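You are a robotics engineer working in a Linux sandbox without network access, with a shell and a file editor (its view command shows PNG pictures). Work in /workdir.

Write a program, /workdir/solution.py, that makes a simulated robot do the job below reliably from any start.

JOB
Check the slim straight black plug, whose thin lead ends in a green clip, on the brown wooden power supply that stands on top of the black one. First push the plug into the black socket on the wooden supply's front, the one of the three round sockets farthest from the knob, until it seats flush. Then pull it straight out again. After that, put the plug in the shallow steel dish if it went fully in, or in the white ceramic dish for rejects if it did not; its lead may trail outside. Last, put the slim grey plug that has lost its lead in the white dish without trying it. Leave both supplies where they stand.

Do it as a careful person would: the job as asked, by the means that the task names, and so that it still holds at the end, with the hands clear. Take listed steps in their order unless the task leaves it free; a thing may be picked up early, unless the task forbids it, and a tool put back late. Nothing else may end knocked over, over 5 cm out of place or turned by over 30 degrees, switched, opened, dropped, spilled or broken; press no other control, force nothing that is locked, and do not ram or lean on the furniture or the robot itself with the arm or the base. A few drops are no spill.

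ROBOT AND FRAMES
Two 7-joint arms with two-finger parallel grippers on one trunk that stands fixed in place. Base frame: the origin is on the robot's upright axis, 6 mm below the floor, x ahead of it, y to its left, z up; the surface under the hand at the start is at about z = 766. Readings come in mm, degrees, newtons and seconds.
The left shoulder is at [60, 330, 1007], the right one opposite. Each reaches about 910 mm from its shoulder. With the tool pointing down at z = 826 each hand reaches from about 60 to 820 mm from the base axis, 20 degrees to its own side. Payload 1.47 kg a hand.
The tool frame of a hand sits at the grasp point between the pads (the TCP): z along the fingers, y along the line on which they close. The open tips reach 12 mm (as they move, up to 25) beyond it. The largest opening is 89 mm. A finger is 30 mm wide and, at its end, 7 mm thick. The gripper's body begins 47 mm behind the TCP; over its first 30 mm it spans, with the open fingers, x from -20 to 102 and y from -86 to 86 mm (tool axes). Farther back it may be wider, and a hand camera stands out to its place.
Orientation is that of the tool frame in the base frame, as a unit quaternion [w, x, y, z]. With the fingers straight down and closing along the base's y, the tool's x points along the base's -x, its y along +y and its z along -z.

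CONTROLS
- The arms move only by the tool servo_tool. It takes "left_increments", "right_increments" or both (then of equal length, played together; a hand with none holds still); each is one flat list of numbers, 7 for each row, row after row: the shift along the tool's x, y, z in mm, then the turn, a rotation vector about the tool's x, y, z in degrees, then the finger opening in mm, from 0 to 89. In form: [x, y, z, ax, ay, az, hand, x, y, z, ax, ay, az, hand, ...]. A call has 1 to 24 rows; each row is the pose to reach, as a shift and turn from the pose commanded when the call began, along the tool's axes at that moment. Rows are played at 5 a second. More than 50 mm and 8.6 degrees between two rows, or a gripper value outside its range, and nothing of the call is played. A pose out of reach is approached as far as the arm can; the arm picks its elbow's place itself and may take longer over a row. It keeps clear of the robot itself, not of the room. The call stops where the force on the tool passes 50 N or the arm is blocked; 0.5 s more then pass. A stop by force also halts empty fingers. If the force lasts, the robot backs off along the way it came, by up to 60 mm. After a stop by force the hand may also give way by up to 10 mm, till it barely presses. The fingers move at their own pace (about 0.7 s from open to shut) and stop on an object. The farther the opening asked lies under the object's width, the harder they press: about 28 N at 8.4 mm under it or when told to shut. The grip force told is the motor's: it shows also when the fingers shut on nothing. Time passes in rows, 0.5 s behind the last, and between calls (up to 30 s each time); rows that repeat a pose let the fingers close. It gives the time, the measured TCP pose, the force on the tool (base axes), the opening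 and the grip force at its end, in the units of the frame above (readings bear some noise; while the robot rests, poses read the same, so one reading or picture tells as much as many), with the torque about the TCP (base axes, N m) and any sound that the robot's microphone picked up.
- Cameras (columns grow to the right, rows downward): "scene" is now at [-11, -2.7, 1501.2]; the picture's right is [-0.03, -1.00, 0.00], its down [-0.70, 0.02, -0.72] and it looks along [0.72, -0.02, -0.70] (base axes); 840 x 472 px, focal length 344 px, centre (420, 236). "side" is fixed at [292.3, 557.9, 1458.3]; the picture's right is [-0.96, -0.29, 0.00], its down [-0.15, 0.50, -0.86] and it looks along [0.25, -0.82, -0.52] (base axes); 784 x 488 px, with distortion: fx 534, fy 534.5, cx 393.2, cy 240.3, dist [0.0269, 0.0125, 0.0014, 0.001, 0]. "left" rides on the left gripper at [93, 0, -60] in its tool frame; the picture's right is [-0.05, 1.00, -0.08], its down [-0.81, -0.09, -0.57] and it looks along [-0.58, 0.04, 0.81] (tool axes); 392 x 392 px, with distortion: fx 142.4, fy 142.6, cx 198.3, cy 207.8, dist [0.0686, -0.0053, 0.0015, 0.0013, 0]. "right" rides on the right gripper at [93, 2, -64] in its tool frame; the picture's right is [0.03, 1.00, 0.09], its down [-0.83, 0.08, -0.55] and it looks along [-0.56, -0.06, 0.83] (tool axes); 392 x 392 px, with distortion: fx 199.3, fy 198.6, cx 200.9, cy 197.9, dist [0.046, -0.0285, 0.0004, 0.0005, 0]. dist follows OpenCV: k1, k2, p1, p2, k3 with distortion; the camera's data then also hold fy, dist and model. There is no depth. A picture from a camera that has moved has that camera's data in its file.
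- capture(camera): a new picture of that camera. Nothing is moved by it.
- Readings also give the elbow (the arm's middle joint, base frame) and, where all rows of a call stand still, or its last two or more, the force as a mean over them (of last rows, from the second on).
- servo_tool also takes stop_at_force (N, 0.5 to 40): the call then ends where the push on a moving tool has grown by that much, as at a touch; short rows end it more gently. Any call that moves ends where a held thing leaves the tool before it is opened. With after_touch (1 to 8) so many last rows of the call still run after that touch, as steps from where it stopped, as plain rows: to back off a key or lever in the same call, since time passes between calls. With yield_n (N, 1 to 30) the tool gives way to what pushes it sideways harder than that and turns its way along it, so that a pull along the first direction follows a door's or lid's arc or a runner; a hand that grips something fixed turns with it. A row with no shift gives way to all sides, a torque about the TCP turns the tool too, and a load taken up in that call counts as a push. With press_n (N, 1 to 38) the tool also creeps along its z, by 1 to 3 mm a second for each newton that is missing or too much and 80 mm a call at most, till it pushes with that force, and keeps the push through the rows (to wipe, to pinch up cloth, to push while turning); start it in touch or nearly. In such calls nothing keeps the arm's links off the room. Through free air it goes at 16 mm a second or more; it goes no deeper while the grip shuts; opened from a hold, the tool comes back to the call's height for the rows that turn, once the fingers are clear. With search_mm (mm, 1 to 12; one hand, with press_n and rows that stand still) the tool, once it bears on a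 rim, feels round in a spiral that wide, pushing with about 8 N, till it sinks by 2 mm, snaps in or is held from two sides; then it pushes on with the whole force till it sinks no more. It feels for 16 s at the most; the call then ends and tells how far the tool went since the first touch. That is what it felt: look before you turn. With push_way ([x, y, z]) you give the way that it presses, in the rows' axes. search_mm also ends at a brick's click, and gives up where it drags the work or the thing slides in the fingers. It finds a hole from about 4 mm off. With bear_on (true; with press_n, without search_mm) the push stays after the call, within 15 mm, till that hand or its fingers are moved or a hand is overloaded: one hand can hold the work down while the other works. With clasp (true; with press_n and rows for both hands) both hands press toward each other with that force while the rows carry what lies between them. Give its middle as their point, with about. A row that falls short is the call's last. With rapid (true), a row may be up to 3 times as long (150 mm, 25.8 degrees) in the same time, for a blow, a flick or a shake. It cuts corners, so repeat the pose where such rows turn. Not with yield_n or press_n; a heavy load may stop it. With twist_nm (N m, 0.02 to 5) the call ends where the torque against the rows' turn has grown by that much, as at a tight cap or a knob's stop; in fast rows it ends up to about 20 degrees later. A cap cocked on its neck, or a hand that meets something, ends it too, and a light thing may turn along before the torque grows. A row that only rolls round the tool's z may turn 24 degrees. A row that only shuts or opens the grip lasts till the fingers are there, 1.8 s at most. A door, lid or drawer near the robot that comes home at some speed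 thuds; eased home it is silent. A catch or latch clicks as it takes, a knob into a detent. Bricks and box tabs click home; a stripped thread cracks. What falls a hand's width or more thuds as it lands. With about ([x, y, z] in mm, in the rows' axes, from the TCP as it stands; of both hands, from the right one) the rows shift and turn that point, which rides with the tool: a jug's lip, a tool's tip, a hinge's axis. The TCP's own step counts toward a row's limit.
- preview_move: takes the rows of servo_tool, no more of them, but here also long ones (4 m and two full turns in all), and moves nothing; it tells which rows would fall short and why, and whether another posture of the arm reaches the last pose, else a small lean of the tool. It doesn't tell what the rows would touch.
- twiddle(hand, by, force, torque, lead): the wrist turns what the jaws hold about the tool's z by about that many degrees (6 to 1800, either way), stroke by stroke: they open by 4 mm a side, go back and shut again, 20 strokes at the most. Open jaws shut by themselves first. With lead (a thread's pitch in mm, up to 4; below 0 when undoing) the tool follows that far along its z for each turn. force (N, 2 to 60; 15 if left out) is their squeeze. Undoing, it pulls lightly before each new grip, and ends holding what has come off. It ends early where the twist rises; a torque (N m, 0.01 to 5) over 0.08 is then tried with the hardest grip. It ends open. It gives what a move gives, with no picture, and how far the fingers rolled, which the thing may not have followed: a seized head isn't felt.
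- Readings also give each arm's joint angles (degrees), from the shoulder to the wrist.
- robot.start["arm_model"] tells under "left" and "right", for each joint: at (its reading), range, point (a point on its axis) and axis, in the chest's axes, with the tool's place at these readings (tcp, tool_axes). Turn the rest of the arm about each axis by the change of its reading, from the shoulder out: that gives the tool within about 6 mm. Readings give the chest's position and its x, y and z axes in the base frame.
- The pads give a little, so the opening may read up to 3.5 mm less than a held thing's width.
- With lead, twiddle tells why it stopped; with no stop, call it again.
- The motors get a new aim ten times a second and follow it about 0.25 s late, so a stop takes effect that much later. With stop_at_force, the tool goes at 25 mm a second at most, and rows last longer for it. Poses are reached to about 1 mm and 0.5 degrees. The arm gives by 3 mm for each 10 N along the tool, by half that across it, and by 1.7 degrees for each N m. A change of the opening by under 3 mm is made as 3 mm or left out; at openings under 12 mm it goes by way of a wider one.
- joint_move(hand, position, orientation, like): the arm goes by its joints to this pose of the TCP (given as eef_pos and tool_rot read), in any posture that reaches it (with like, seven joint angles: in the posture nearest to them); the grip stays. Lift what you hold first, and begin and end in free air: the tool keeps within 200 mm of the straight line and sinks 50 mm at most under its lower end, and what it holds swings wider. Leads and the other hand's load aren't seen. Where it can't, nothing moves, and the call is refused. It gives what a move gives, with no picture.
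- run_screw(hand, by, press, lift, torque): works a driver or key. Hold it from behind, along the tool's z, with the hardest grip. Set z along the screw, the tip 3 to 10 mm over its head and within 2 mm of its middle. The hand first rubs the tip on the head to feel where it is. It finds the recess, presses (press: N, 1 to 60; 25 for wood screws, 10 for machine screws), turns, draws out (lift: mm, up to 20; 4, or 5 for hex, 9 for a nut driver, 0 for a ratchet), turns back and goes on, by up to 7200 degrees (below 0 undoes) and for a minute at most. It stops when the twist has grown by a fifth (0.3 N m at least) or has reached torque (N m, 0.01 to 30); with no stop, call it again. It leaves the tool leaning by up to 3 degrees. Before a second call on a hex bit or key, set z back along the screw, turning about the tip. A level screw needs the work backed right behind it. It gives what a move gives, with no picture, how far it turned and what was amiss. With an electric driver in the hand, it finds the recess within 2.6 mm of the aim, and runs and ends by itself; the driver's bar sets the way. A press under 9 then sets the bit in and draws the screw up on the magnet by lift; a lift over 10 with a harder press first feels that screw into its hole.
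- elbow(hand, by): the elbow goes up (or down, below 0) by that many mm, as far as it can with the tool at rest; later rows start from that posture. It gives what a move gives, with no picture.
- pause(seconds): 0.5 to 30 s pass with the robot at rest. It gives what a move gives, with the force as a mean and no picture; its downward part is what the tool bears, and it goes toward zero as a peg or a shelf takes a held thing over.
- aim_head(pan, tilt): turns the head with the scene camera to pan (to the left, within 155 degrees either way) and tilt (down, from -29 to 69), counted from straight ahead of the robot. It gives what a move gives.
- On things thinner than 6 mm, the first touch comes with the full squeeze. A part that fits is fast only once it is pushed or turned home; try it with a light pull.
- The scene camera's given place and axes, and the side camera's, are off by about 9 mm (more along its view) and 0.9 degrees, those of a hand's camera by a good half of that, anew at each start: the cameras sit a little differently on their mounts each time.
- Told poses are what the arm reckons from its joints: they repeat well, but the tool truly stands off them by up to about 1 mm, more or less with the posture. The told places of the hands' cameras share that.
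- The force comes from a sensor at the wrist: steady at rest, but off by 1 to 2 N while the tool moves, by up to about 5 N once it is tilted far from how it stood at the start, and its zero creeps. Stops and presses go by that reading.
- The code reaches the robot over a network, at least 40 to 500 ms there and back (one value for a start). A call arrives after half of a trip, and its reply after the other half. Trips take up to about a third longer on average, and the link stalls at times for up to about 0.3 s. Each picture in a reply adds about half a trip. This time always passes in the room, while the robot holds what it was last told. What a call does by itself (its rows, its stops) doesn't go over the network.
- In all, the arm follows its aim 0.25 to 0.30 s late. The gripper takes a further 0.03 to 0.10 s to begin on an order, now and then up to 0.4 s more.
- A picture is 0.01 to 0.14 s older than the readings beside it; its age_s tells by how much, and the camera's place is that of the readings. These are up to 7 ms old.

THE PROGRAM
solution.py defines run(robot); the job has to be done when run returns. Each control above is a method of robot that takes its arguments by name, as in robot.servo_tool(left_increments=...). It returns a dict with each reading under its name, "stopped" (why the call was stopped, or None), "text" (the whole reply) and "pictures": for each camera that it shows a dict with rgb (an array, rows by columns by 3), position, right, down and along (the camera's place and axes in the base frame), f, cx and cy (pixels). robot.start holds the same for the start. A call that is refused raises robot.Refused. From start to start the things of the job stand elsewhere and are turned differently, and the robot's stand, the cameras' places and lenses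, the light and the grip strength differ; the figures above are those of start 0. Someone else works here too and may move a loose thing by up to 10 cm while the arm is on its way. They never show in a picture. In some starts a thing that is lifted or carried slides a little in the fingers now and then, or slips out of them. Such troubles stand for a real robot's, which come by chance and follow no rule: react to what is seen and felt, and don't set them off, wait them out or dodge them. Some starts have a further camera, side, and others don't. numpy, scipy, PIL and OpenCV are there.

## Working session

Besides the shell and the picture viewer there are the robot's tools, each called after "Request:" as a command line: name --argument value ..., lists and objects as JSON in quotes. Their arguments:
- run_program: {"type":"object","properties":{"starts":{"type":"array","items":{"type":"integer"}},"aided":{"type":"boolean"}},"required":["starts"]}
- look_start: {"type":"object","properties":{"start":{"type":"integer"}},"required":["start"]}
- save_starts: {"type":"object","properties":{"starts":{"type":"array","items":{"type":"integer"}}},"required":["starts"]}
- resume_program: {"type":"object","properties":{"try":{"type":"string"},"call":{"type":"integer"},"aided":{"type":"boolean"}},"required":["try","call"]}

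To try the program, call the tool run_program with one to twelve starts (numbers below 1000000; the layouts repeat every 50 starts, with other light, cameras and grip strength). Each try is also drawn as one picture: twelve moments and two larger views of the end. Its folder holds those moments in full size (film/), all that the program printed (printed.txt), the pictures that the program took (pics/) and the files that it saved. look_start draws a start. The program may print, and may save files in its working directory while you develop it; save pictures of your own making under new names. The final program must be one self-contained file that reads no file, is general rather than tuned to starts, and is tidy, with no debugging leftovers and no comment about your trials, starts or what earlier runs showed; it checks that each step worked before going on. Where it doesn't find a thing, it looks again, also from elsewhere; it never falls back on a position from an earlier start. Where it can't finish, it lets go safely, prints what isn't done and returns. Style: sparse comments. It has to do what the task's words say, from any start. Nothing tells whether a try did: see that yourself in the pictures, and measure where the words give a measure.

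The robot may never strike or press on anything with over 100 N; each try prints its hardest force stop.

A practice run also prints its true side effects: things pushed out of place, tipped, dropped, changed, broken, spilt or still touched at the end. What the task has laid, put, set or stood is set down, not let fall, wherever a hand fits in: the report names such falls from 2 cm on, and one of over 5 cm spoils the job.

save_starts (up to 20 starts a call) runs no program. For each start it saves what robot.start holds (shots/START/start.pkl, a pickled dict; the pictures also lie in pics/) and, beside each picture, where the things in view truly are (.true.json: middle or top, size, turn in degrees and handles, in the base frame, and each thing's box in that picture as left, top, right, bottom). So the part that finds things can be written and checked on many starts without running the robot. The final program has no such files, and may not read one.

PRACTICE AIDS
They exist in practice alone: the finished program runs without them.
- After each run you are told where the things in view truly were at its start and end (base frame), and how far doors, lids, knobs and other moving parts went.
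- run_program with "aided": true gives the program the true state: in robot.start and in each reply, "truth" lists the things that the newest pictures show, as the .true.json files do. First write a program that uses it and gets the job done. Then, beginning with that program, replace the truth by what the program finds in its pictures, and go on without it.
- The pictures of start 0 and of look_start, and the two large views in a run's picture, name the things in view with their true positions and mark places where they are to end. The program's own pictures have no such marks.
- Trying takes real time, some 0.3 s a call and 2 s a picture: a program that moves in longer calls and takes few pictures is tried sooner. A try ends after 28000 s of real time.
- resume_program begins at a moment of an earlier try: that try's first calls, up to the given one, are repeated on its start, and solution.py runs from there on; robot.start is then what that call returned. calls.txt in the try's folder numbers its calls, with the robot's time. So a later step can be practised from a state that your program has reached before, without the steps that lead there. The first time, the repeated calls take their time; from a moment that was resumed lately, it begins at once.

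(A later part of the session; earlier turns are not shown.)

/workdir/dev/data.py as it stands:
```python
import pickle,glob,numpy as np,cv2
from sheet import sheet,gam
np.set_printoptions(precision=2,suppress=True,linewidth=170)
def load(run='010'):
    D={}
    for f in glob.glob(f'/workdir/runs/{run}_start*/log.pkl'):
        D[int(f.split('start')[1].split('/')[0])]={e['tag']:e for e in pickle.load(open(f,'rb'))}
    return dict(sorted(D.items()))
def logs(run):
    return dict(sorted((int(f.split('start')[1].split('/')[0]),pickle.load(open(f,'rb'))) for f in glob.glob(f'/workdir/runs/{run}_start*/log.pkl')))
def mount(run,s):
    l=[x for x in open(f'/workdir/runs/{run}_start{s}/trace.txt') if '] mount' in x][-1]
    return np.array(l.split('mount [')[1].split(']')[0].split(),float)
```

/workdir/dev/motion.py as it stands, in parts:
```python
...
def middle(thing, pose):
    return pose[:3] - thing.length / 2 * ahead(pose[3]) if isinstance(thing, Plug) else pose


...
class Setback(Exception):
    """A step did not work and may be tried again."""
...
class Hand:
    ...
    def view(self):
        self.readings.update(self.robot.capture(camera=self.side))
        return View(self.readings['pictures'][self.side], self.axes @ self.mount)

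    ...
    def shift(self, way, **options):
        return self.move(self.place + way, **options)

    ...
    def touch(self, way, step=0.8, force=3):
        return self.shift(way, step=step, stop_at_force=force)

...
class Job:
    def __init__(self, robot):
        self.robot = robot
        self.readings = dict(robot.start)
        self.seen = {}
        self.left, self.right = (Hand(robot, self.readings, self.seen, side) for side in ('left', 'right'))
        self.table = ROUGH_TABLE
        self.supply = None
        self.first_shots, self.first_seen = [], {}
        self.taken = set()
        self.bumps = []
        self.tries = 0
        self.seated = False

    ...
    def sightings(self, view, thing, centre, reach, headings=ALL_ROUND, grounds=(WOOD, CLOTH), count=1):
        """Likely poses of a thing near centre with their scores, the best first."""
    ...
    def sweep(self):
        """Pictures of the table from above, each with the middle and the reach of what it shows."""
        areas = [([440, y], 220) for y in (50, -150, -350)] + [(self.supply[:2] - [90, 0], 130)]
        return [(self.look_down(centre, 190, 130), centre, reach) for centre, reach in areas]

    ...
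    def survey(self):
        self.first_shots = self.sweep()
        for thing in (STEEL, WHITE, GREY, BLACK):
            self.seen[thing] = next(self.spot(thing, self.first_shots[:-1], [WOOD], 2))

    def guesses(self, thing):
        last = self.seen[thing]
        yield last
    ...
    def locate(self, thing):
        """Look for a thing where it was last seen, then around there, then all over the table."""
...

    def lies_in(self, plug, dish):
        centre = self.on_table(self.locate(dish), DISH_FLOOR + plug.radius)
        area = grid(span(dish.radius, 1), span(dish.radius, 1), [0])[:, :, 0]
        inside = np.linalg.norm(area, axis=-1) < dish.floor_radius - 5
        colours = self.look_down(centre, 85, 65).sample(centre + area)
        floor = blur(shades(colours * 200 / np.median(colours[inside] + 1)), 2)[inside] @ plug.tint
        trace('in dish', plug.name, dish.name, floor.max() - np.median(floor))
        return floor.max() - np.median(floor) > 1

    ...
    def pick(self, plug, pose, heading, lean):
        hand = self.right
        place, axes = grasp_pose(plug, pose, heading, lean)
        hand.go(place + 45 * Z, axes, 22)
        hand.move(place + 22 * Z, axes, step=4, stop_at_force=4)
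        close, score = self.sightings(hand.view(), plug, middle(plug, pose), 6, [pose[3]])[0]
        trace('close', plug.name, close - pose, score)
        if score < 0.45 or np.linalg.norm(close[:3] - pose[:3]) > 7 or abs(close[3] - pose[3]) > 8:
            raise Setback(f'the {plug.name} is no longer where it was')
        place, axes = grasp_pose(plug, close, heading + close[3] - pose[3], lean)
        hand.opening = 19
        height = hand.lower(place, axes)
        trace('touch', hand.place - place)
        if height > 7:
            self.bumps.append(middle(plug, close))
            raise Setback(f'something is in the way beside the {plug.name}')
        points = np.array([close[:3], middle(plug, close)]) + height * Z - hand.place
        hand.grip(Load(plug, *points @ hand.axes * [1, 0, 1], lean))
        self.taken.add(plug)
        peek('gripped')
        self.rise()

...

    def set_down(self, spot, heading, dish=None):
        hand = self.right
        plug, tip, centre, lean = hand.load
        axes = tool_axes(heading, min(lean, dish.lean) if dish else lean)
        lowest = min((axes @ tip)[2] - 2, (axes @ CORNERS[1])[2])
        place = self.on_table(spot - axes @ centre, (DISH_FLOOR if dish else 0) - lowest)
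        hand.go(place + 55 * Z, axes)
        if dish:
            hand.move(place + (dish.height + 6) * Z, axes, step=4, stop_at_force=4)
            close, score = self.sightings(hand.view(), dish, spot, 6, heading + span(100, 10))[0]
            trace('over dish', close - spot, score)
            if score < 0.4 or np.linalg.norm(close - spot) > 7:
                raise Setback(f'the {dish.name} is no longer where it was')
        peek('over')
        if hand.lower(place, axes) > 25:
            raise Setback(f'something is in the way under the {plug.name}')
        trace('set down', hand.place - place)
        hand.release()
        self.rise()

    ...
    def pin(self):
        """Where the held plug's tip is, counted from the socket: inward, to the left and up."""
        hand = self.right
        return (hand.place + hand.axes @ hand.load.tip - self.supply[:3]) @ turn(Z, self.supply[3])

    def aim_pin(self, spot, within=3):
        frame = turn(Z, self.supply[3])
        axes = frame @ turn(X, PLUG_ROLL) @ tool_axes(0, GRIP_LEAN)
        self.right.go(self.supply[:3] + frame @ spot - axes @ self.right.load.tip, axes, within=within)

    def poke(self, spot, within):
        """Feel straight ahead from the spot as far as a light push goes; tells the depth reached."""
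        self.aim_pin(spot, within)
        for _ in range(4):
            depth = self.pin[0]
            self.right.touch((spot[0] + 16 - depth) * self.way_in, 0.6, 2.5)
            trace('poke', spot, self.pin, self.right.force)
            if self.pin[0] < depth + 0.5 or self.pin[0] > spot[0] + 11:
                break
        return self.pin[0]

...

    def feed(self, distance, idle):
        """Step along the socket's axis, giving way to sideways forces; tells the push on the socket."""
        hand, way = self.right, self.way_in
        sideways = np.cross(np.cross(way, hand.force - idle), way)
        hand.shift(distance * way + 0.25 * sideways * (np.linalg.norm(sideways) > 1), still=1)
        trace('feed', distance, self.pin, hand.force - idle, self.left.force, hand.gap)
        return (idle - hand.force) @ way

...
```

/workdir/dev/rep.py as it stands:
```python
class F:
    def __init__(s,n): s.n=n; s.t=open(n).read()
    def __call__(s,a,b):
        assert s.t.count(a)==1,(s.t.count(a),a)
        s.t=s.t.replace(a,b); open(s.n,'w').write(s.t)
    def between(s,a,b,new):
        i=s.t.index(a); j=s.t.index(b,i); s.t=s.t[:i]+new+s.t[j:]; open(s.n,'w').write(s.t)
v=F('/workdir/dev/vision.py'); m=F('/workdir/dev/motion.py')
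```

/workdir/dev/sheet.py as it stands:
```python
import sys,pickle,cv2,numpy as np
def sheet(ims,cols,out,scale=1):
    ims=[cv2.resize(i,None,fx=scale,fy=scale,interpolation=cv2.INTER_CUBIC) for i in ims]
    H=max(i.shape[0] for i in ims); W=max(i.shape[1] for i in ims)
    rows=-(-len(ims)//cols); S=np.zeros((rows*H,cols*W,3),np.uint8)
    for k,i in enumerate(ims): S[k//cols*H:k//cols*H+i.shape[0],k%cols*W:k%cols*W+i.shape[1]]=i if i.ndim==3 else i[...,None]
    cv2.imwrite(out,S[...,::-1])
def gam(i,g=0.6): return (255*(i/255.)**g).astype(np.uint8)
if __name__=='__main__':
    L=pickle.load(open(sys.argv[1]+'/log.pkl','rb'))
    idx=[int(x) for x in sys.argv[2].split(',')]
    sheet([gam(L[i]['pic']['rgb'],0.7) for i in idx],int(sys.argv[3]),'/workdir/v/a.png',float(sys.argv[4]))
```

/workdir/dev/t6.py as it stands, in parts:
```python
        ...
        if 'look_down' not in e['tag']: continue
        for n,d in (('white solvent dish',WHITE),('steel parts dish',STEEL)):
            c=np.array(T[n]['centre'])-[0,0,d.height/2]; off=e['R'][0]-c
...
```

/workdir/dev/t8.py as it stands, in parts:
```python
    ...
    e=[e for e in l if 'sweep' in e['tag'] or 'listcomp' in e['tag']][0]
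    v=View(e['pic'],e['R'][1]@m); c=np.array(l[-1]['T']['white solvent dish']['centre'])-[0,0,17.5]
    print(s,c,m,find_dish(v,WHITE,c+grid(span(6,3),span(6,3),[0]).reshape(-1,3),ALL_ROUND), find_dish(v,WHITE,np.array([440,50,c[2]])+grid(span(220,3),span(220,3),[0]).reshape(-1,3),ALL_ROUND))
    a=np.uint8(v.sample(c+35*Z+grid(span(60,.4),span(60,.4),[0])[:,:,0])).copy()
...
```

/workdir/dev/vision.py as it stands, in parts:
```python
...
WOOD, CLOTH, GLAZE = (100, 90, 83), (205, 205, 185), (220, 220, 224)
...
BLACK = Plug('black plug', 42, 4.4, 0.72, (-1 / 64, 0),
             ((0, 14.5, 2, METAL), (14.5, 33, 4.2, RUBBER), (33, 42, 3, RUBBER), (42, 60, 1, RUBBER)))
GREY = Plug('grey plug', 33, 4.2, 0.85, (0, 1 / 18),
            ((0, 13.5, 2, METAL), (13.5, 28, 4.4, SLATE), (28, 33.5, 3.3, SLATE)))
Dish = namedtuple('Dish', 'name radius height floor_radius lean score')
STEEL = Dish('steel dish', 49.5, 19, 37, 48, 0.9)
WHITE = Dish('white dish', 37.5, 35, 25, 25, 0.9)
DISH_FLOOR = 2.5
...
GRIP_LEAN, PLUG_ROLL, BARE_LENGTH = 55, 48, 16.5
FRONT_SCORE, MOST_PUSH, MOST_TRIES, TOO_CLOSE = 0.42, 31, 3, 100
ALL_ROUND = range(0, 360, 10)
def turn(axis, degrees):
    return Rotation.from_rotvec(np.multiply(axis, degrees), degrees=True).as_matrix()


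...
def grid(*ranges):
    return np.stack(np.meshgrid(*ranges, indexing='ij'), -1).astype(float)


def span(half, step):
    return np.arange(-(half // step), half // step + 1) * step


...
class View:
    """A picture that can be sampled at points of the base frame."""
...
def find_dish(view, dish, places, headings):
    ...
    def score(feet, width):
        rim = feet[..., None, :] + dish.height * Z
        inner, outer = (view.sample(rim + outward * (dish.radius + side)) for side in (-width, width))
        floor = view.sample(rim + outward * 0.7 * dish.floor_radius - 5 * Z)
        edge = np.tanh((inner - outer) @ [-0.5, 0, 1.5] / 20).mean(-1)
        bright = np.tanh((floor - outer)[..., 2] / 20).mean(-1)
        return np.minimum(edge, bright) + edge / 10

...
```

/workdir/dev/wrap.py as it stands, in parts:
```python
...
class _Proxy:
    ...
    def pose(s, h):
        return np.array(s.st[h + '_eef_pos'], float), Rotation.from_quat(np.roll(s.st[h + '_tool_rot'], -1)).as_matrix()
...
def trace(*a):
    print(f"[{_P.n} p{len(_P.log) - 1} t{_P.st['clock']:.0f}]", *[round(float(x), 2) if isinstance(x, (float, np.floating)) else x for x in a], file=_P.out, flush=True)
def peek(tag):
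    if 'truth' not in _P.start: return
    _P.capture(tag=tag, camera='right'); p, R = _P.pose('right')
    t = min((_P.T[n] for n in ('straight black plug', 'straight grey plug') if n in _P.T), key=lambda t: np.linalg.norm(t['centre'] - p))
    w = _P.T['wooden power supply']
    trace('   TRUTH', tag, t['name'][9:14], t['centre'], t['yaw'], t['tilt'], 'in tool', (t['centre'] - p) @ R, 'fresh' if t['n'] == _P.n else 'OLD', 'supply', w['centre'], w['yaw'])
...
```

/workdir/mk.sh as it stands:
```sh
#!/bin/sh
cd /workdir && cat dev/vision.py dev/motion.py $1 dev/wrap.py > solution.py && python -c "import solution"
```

View /workdir/v/a.png

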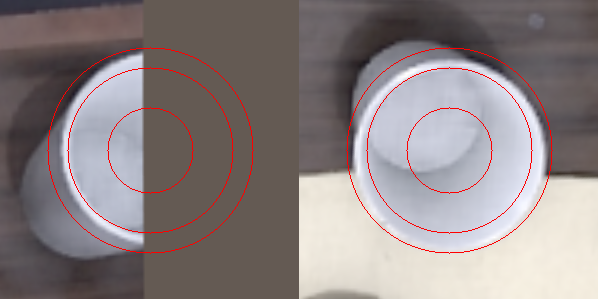

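```bash
cd /workdir/dev; nproc; cat > t7.py <<'EOF'
from data import *; import vision; from vision import *
import sys,inspect,multiprocessing as mp
cv2.setNumThreads(1)
src=inspect.getsource(find_dish)
def variant(w,k): return src.replace('[-0.5, 0, 1.5] / 20',f'{w} / {k}').replace('(floor - outer)[..., 2] / 20',f'(floor - outer) @ {w} / {k}')
VAR={'old':src,'w1':variant([-1,0,2],20),'w1.5':variant([-1.5,0,2.5],25),'w2':variant([-2,0,3],30),'w3':variant([-3,0,4],40)}
def job(a):
  name,f=a; run,s=f.split('/')[-2].split('_start'); l=pickle.load(open(f,'rb')); out=[]
  g=dict(vars(vision)); exec(VAR[name],g); fd=g['find_dish']
  m=mount(run,s); V=lambda e: View(e['pic'],e['R'][1]@m); P=grid(span(6,3),span(6,3),[0]).reshape(-1,3)
  for n,d in (('white solvent dish',WHITE),('steel parts dish',STEEL)):
    best=0
    for e in l:
        if n not in e['T']: continue
        c=np.array(e['T'][n]['centre'])-[0,0,d.height/2]; off=e['R'][0]-c
        if 'set_down' in e['tag'] and np.linalg.norm(off[:2])<35:
            x=e['R'][1][:,0]; h=np.degrees(np.arctan2(x[1],x[0]))
            out.append((name,d.name,'over',fd(V(e),d,c+P,h+span(100,10))[1],s))
        if 'locate' in e['tag'] and 70<np.linalg.norm(off[:2])<90 and -10<off[0]<35 and off[1]<0: out.append((name,d.name,'locate',fd(V(e),d,c+P,ALL_ROUND)[1],s))
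        if 'sweep' in e['tag'] and e['n']<23:
            p,q=fd(V(e),d,c+P,ALL_ROUND); best=max(best,q)
            Q=(np.array([440,e['R'][0][1]+130,c[2]])+grid(span(220,3),span(220,3),[0])).reshape(-1,3); Q=Q[(np.linalg.norm(Q-c,axis=1)>30)&((d is STEEL)|(np.linalg.norm(Q-l[-1]['T']['steel parts dish']['centre'],axis=1)>50))]
            out.append((name,d.name,'false',-fd(V(e),d,Q,ALL_ROUND)[1],s))
    out.append((name,d.name,'survey',best,s))
  return out
import collections; R=collections.defaultdict(list)
fs=[f for r in sys.argv[1:] for f in glob.glob(f'/workdir/runs/{r}_start*/log.pkl')]
for o in mp.Pool().map(job,[(n,f) for n in VAR for f in fs]):
    for *k,q,s in o: R[k[1],k[2],k[0]].append((round(float(q),2),s))
for k in sorted(R): print(k,len(R[k]),*[f'{q}({s})' for q,s in sorted(R[k])[:6]])
EOF
time python t7.py 018 019 022
```

```text
2
('steel dish', 'false', 'old') 93 -0.72(53) -0.67(17) -0.67(61) -0.67(61) -0.67(63) -0.66(60)
('steel dish', 'false', 'w1') 93 -0.74(53) -0.71(17) -0.7(63) -0.67(60) -0.67(61) -0.65(61)
('steel dish', 'false', 'w1.5') 93 -0.72(53) -0.7(17) -0.67(60) -0.64(61) -0.64(61) -0.63(61)
('steel dish', 'false', 'w2') 93 -0.7(17) -0.7(53) -0.67(60) -0.64(61) -0.64(61) -0.61(53)
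('steel dish', 'false', 'w3') 93 -0.68(17) -0.66(53) -0.66(60) -0.64(61) -0.63(61) -0.6(57)
('steel dish', 'locate', 'old') 90 1.03(18) 1.03(69) 1.05(18) 1.05(19) 1.06(18) 1.06(51)
('steel dish', 'locate', 'w1') 90 1.01(18) 1.02(69) 1.03(18) 1.04(19) 1.05(18) 1.06(19)
('steel dish', 'locate', 'w1.5') 90 1.0(18) 1.01(18) 1.02(69) 1.03(18) 1.03(19) 1.05(19)
('steel dish', 'locate', 'w2') 90 0.98(18) 1.0(18) 1.01(18) 1.01(19) 1.01(69) 1.04(19)
('steel dish', 'locate', 'w3') 90 0.96(18) 0.98(18) 0.99(18) 0.99(19) 1.0(69) 1.03(19)
('steel dish', 'over', 'old') 30 0.87(58) 1.0(18) 1.01(69) 1.04(19) 1.05(68) 1.06(62)
('steel dish', 'over', 'w1') 30 0.87(58) 0.98(18) 1.0(69) 1.03(19) 1.04(68) 1.07(62)
('steel dish', 'over', 'w1.5') 30 0.88(58) 0.97(18) 1.0(69) 1.01(19) 1.02(68) 1.08(51)
('steel dish', 'over', 'w2') 30 0.88(58) 0.97(18) 0.99(69) 1.0(19) 1.0(68) 1.07(51)
('steel dish', 'over', 'w3') 30 0.88(58) 0.95(18) 0.98(19) 0.99(68) 0.99(69) 1.06(51)
('steel dish', 'survey', 'old') 31 0.97(62) 1.05(55) 1.05(58) 1.06(51) 1.08(50) 1.09(1)
('steel dish', 'survey', 'w1') 31 0.96(62) 1.06(55) 1.06(58) 1.08(51) 1.09(17) 1.09(50)
('steel dish', 'survey', 'w1.5') 31 0.94(62) 1.05(55) 1.05(58) 1.06(51) 1.08(50) 1.09(1)
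('steel dish', 'survey', 'w2') 31 0.93(62) 1.04(55) 1.04(58) 1.05(51) 1.07(50) 1.08(17)
('steel dish', 'survey', 'w3') 31 0.91(62) 1.01(55) 1.01(58) 1.03(51) 1.06(50) 1.06(56)
('white dish', 'false', 'old') 93 -0.83(10) -0.74(60) -0.7(59) -0.69(55) -0.69(63) -0.66(68)
('white dish', 'false', 'w1') 93 -0.8(10) -0.76(60) -0.72(63) -0.68(55) -0.66(53) -0.65(53)
('white dish', 'false', 'w1.5') 93 -0.74(10) -0.74(60) -0.72(59) -0.7(63) -0.64(55) -0.63(53)
('white dish', 'false', 'w2') 93 -0.72(60) -0.71(10) -0.68(63) -0.66(59) -0.61(53) -0.61(55)
('white dish', 'false', 'w3') 93 -0.69(60) -0.66(10) -0.65(63) -0.59(57) -0.59(63) -0.58(53)
('white dish', 'locate', 'old') 91 0.98(62) 1.0(62) 1.01(50) 1.02(50) 1.02(62) 1.02(62)
('white dish', 'locate', 'w1') 91 1.02(1) 1.03(1) 1.03(53) 1.04(1) 1.04(52) 1.04(53)
('white dish', 'locate', 'w1.5') 91 0.87(53) 0.91(53) 0.94(1) 0.95(1) 0.96(53) 0.96(61)
('white dish', 'locate', 'w2') 91 0.72(53) 0.79(53) 0.83(53) 0.89(1) 0.89(1) 0.91(1)
('white dish', 'locate', 'w3') 91 0.51(53) 0.65(53) 0.67(53) 0.83(1) 0.84(1) 0.85(61)
('white dish', 'over', 'old') 31 0.38(62) 0.39(62) 0.46(50) 0.62(60) 0.67(10) 0.76(65)
('white dish', 'over', 'w1') 31 0.53(62) 0.59(62) 0.6(10) 0.62(60) 0.76(65) 0.82(50)
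('white dish', 'over', 'w1.5') 31 0.57(10) 0.61(60) 0.63(62) 0.67(62) 0.76(65) 0.9(58)
('white dish', 'over', 'w2') 31 0.55(10) 0.6(60) 0.7(62) 0.73(62) 0.76(65) 0.9(58)
('white dish', 'over', 'w3') 31 0.53(10) 0.61(60) 0.76(65) 0.84(62) 0.87(62) 0.9(58)
('white dish', 'survey', 'old') 31 0.35(62) 0.52(61) 0.53(61) 0.63(50) 0.88(51) 1.03(66)
('white dish', 'survey', 'w1') 31 0.52(61) 0.53(61) 0.74(62) 0.83(51) 0.97(50) 1.03(66)
('white dish', 'survey', 'w1.5') 31 0.52(61) 0.53(61) 0.75(51) 0.89(62) 0.99(10) 0.99(50)
('white dish', 'survey', 'w2') 31 0.52(61) 0.52(61) 0.68(51) 0.93(10) 0.96(62) 0.97(66)
('white dish', 'survey', 'w3') 31 0.51(61) 0.52(61) 0.56(51) 0.79(10) 0.91(66) 0.97(1)
real	1m18.000s
user	1m53.982s
sys	0m36.089s
```

```bash
cd /workdir; cat > dev/pk.py <<'EOF'
import sys,glob,re,numpy as np,itertools
num=lambda s:[float(x) for x in re.findall(r'-?\d+\.?\d*(?:e[-+]\d+)?',s)]
for f in sorted(glob.glob(f'/workdir/runs/{sys.argv[1]}_start*/trace.txt')):
    L=[l.split('] ',1)[1].strip() for l in open(f) if '] ' in l]
    P=[num(l) for l in L if l.startswith('poke')]; h=np.array(P[-1][4:6]); out=[]
    for k,g in itertools.groupby(P,key=lambda p:p[:3]):
        g=list(g); out.append('r%.1f:'%np.linalg.norm(g[0][4:6]-h)+','.join('%.1f'%p[3] for p in g))
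    print(f.split('start')[1].split('/')[0],' '.join(out))
EOF
python dev/pk.py 022
```

```text
54 r8.9:0.6,0.6 r0.0:10.2
57 r7.7:0.8,0.8 r0.6:2.3,2.2 r0.3:1.5,10.1
61 r10.4:1.3,1.3 r3.5:1.2,1.2 r2.6:1.5,1.6 r4.8:1.6,1.4 r5.3:1.5,1.5 r2.4:1.8,1.9 r0.0:11.0
62 r7.3:1.9,1.9 r1.1:2.8,2.8 r1.8:2.8,2.8 r2.0:2.2,2.2 r2.6:2.1,2.1 r3.6:2.1,2.1 r1.5:2.3,2.4 r2.2:2.1,2.1 r4.0:2.1,2.1 r2.4:2.2,2.4 r3.4:2.1,2.1 r3.8:2.4,2.4 r4.9:2.2,2.2 r4.5:2.5,2.5 r3.6:2.3,2.2 r4.6:2.5,2.3 r0.4:9.2,11.4
63 r8.6:1.4,1.3 r0.0:10.5
64 r10.0:1.1,1.0 r1.7:1.4,1.6 r3.3:1.2,1.2 r0.0:10.5
65 r8.8:2.9,3.0 r0.0:12.3
66 r8.4:0.6,0.7 r0.0:10.2
67 r9.2:0.2,0.2 r1.3:0.7,0.7 r0.0:9.7
68 r8.1:1.6,1.7 r0.2:3.2,2.5 r1.0:2.3,1.6 r0.0:11.4
69 r9.7:0.3,0.2 r1.0:0.8,9.2
```

```bash
cd /workdir/dev; python - <<'EOF'
from rep import *
m.between("    def poke(","    def feed(",'''    def poke(self, depth, force):
        """Feel straight ahead, at most to this depth; tells the depth reached."""
        self.right.touch((depth - self.pin[0]) * self.way_in, 0.6, force)
        trace('poke', [0, 8 * (depth == 9), self.pokes], self.pin, self.right.force)
        return self.pin[0]

    def enter_socket(self):
        """Poke at the likeliest spots until the pin goes in; dragging it would turn the plug in the fingers."""
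        self.aim_pin([-7, 8, 0])
        self.pokes = 0
        misses = [max(self.poke(9, 2.5), self.poke(9, 2.5))]
        spots = grid([0], span(7, 0.25), span(7, 0.25)).reshape(-1, 3)
        odds = (1 + np.sum((spots @ turn(X, PLUG_ROLL) / [1, 1.8, 2.8]) ** 2, axis=1)) ** -2
        while len(misses) < 30 and (panel := np.median(misses[-5:] + misses[:1])) < 5:
            self.pokes += 1
            spot = spots[odds.argmax()]
            self.right.shift((panel - 3 - self.pin[0]) * self.way_in)
            self.aim_pin(spot + (panel - 3) * X, 0.8)
            for force in (2.5, 6, 6):
                if not 0.35 < abs(self.poke(panel + 13, force) - panel) < 5:
                    break
            if self.pin[0] > panel + 5:
                return True
            misses.append(min(self.pin[0], panel + 0.3))
            for tried, width in ((self.pin, 1.3), (spot, 0.5)):
                odds *= 1 - 0.97 * np.exp(-(np.linalg.norm((spots - tried)[:, 1:], axis=1) / width) ** 4)
        return False

''')
m('''        close, score = self.sightings(hand.view(), plug, middle(plug, pose), 6, [pose[3]])[0]
        trace('close', plug.name, close - pose, score)
        if score < 0.45 or np.linalg.norm(close[:3] - pose[:3]) > 7 or abs(close[3] - pose[3]) > 8:
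            raise Setback(f'the {plug.name} is no longer where it was')
''','''        close = self.confirm(plug, pose, [pose[3]])
''')
m('''            close, score = self.sightings(hand.view(), dish, spot, 6, heading + span(100, 10))[0]
            trace('over dish', close - spot, score)
            if score < 0.4 or np.linalg.norm(close - spot) > 7:
                raise Setback(f'the {dish.name} is no longer where it was')
''','''            self.confirm(dish, spot, heading + span(100, 10))
''')
m('''    def lies_in(''','''    def confirm(self, thing, pose, headings):
        """The thing's pose from close by; where the hand's shadow hides it, two like sightings from above will do."""
        close, score = self.sightings(self.right.view(), thing, middle(thing, pose), 6, headings)[0]
        trace('close', thing.name, close - pose, score)
        if score > 0.5 and abs(close - pose).max() < 7:
            return close
        if abs(self.doubted.pop(thing, 0) - pose).max() < 4:
            return pose
        self.doubted[thing] = pose
        raise Setback(f'the {thing.name} is no longer seen where it was')

    def lies_in(''')
m("self.first_shots, self.first_seen = [], {}","self.first_shots, self.first_seen, self.doubted = [], {}, {}")
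m("for y in (50, -150, -350)]","for y in (150, -20, -190, -360)]")
m('''self.first_shots[:-1], [WOOD], 2))
''','''self.first_shots[:-1], [WOOD], 2))
            if isinstance(thing, Dish):
                self.locate(thing)
''')
v('''        edge = np.tanh((inner - outer) @ [-0.5, 0, 1.5] / 20).mean(-1)
        bright = np.tanh((floor - outer)[..., 2] / 20).mean(-1)
''','''        edge, bright = (np.tanh((inside - outer) @ [-1, 0, 2] / 20).mean(-1) for inside in (inner, floor))
''')
v("37, 48, 0.9)","37, 48, 0.85)"); v("25, 25, 0.9)","25, 25, 0.87)")
v("0.42, 31, 3, 100","0.42, 31, 4, 100")
EOF
cat > x4.py <<'EOF'


# fault injection: let the plug go at a chosen moment, by start layout
_move = Hand.move
_state = dict(done=False, n=0)
def _faulty(self, place=None, axes=None, *a, **k):
    names = [f.name for f in traceback.extract_stack()]
    if self.load and not _state['done']:
        kind = _state.setdefault('kind', int(np.sum(self.readings['pictures']['right']['rgb'])) % 6)
        hit = (kind == 0 and 'aim_pin' in names or kind == 1 and 'plug_and_unplug' in names or kind == 2 and 'enter_socket' in names
               or kind == 3 and 'sort' in names and self.load.plug is BLACK or kind == 4 and 'locate' in names and self.load.plug is GREY
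               or kind == 5 and 'set_down' in names and self.load.plug is GREY)
        if hit:
            _state['done'] = True
            trace('INJECT', kind)
            load, self.load = self.load, None
            if kind == 1: _move(self, place, axes)
            _move(self, opening=14, still=1); _move(self, opening=0, still=2)
            self.load = load; peek('dropped')
            return _move(self)
    return _move(self, place, axes, *a, **k)
Hand.move = _faulty
EOF
cd ..; ./mk.sh dev/x4.py
```

```text
(no output)
```

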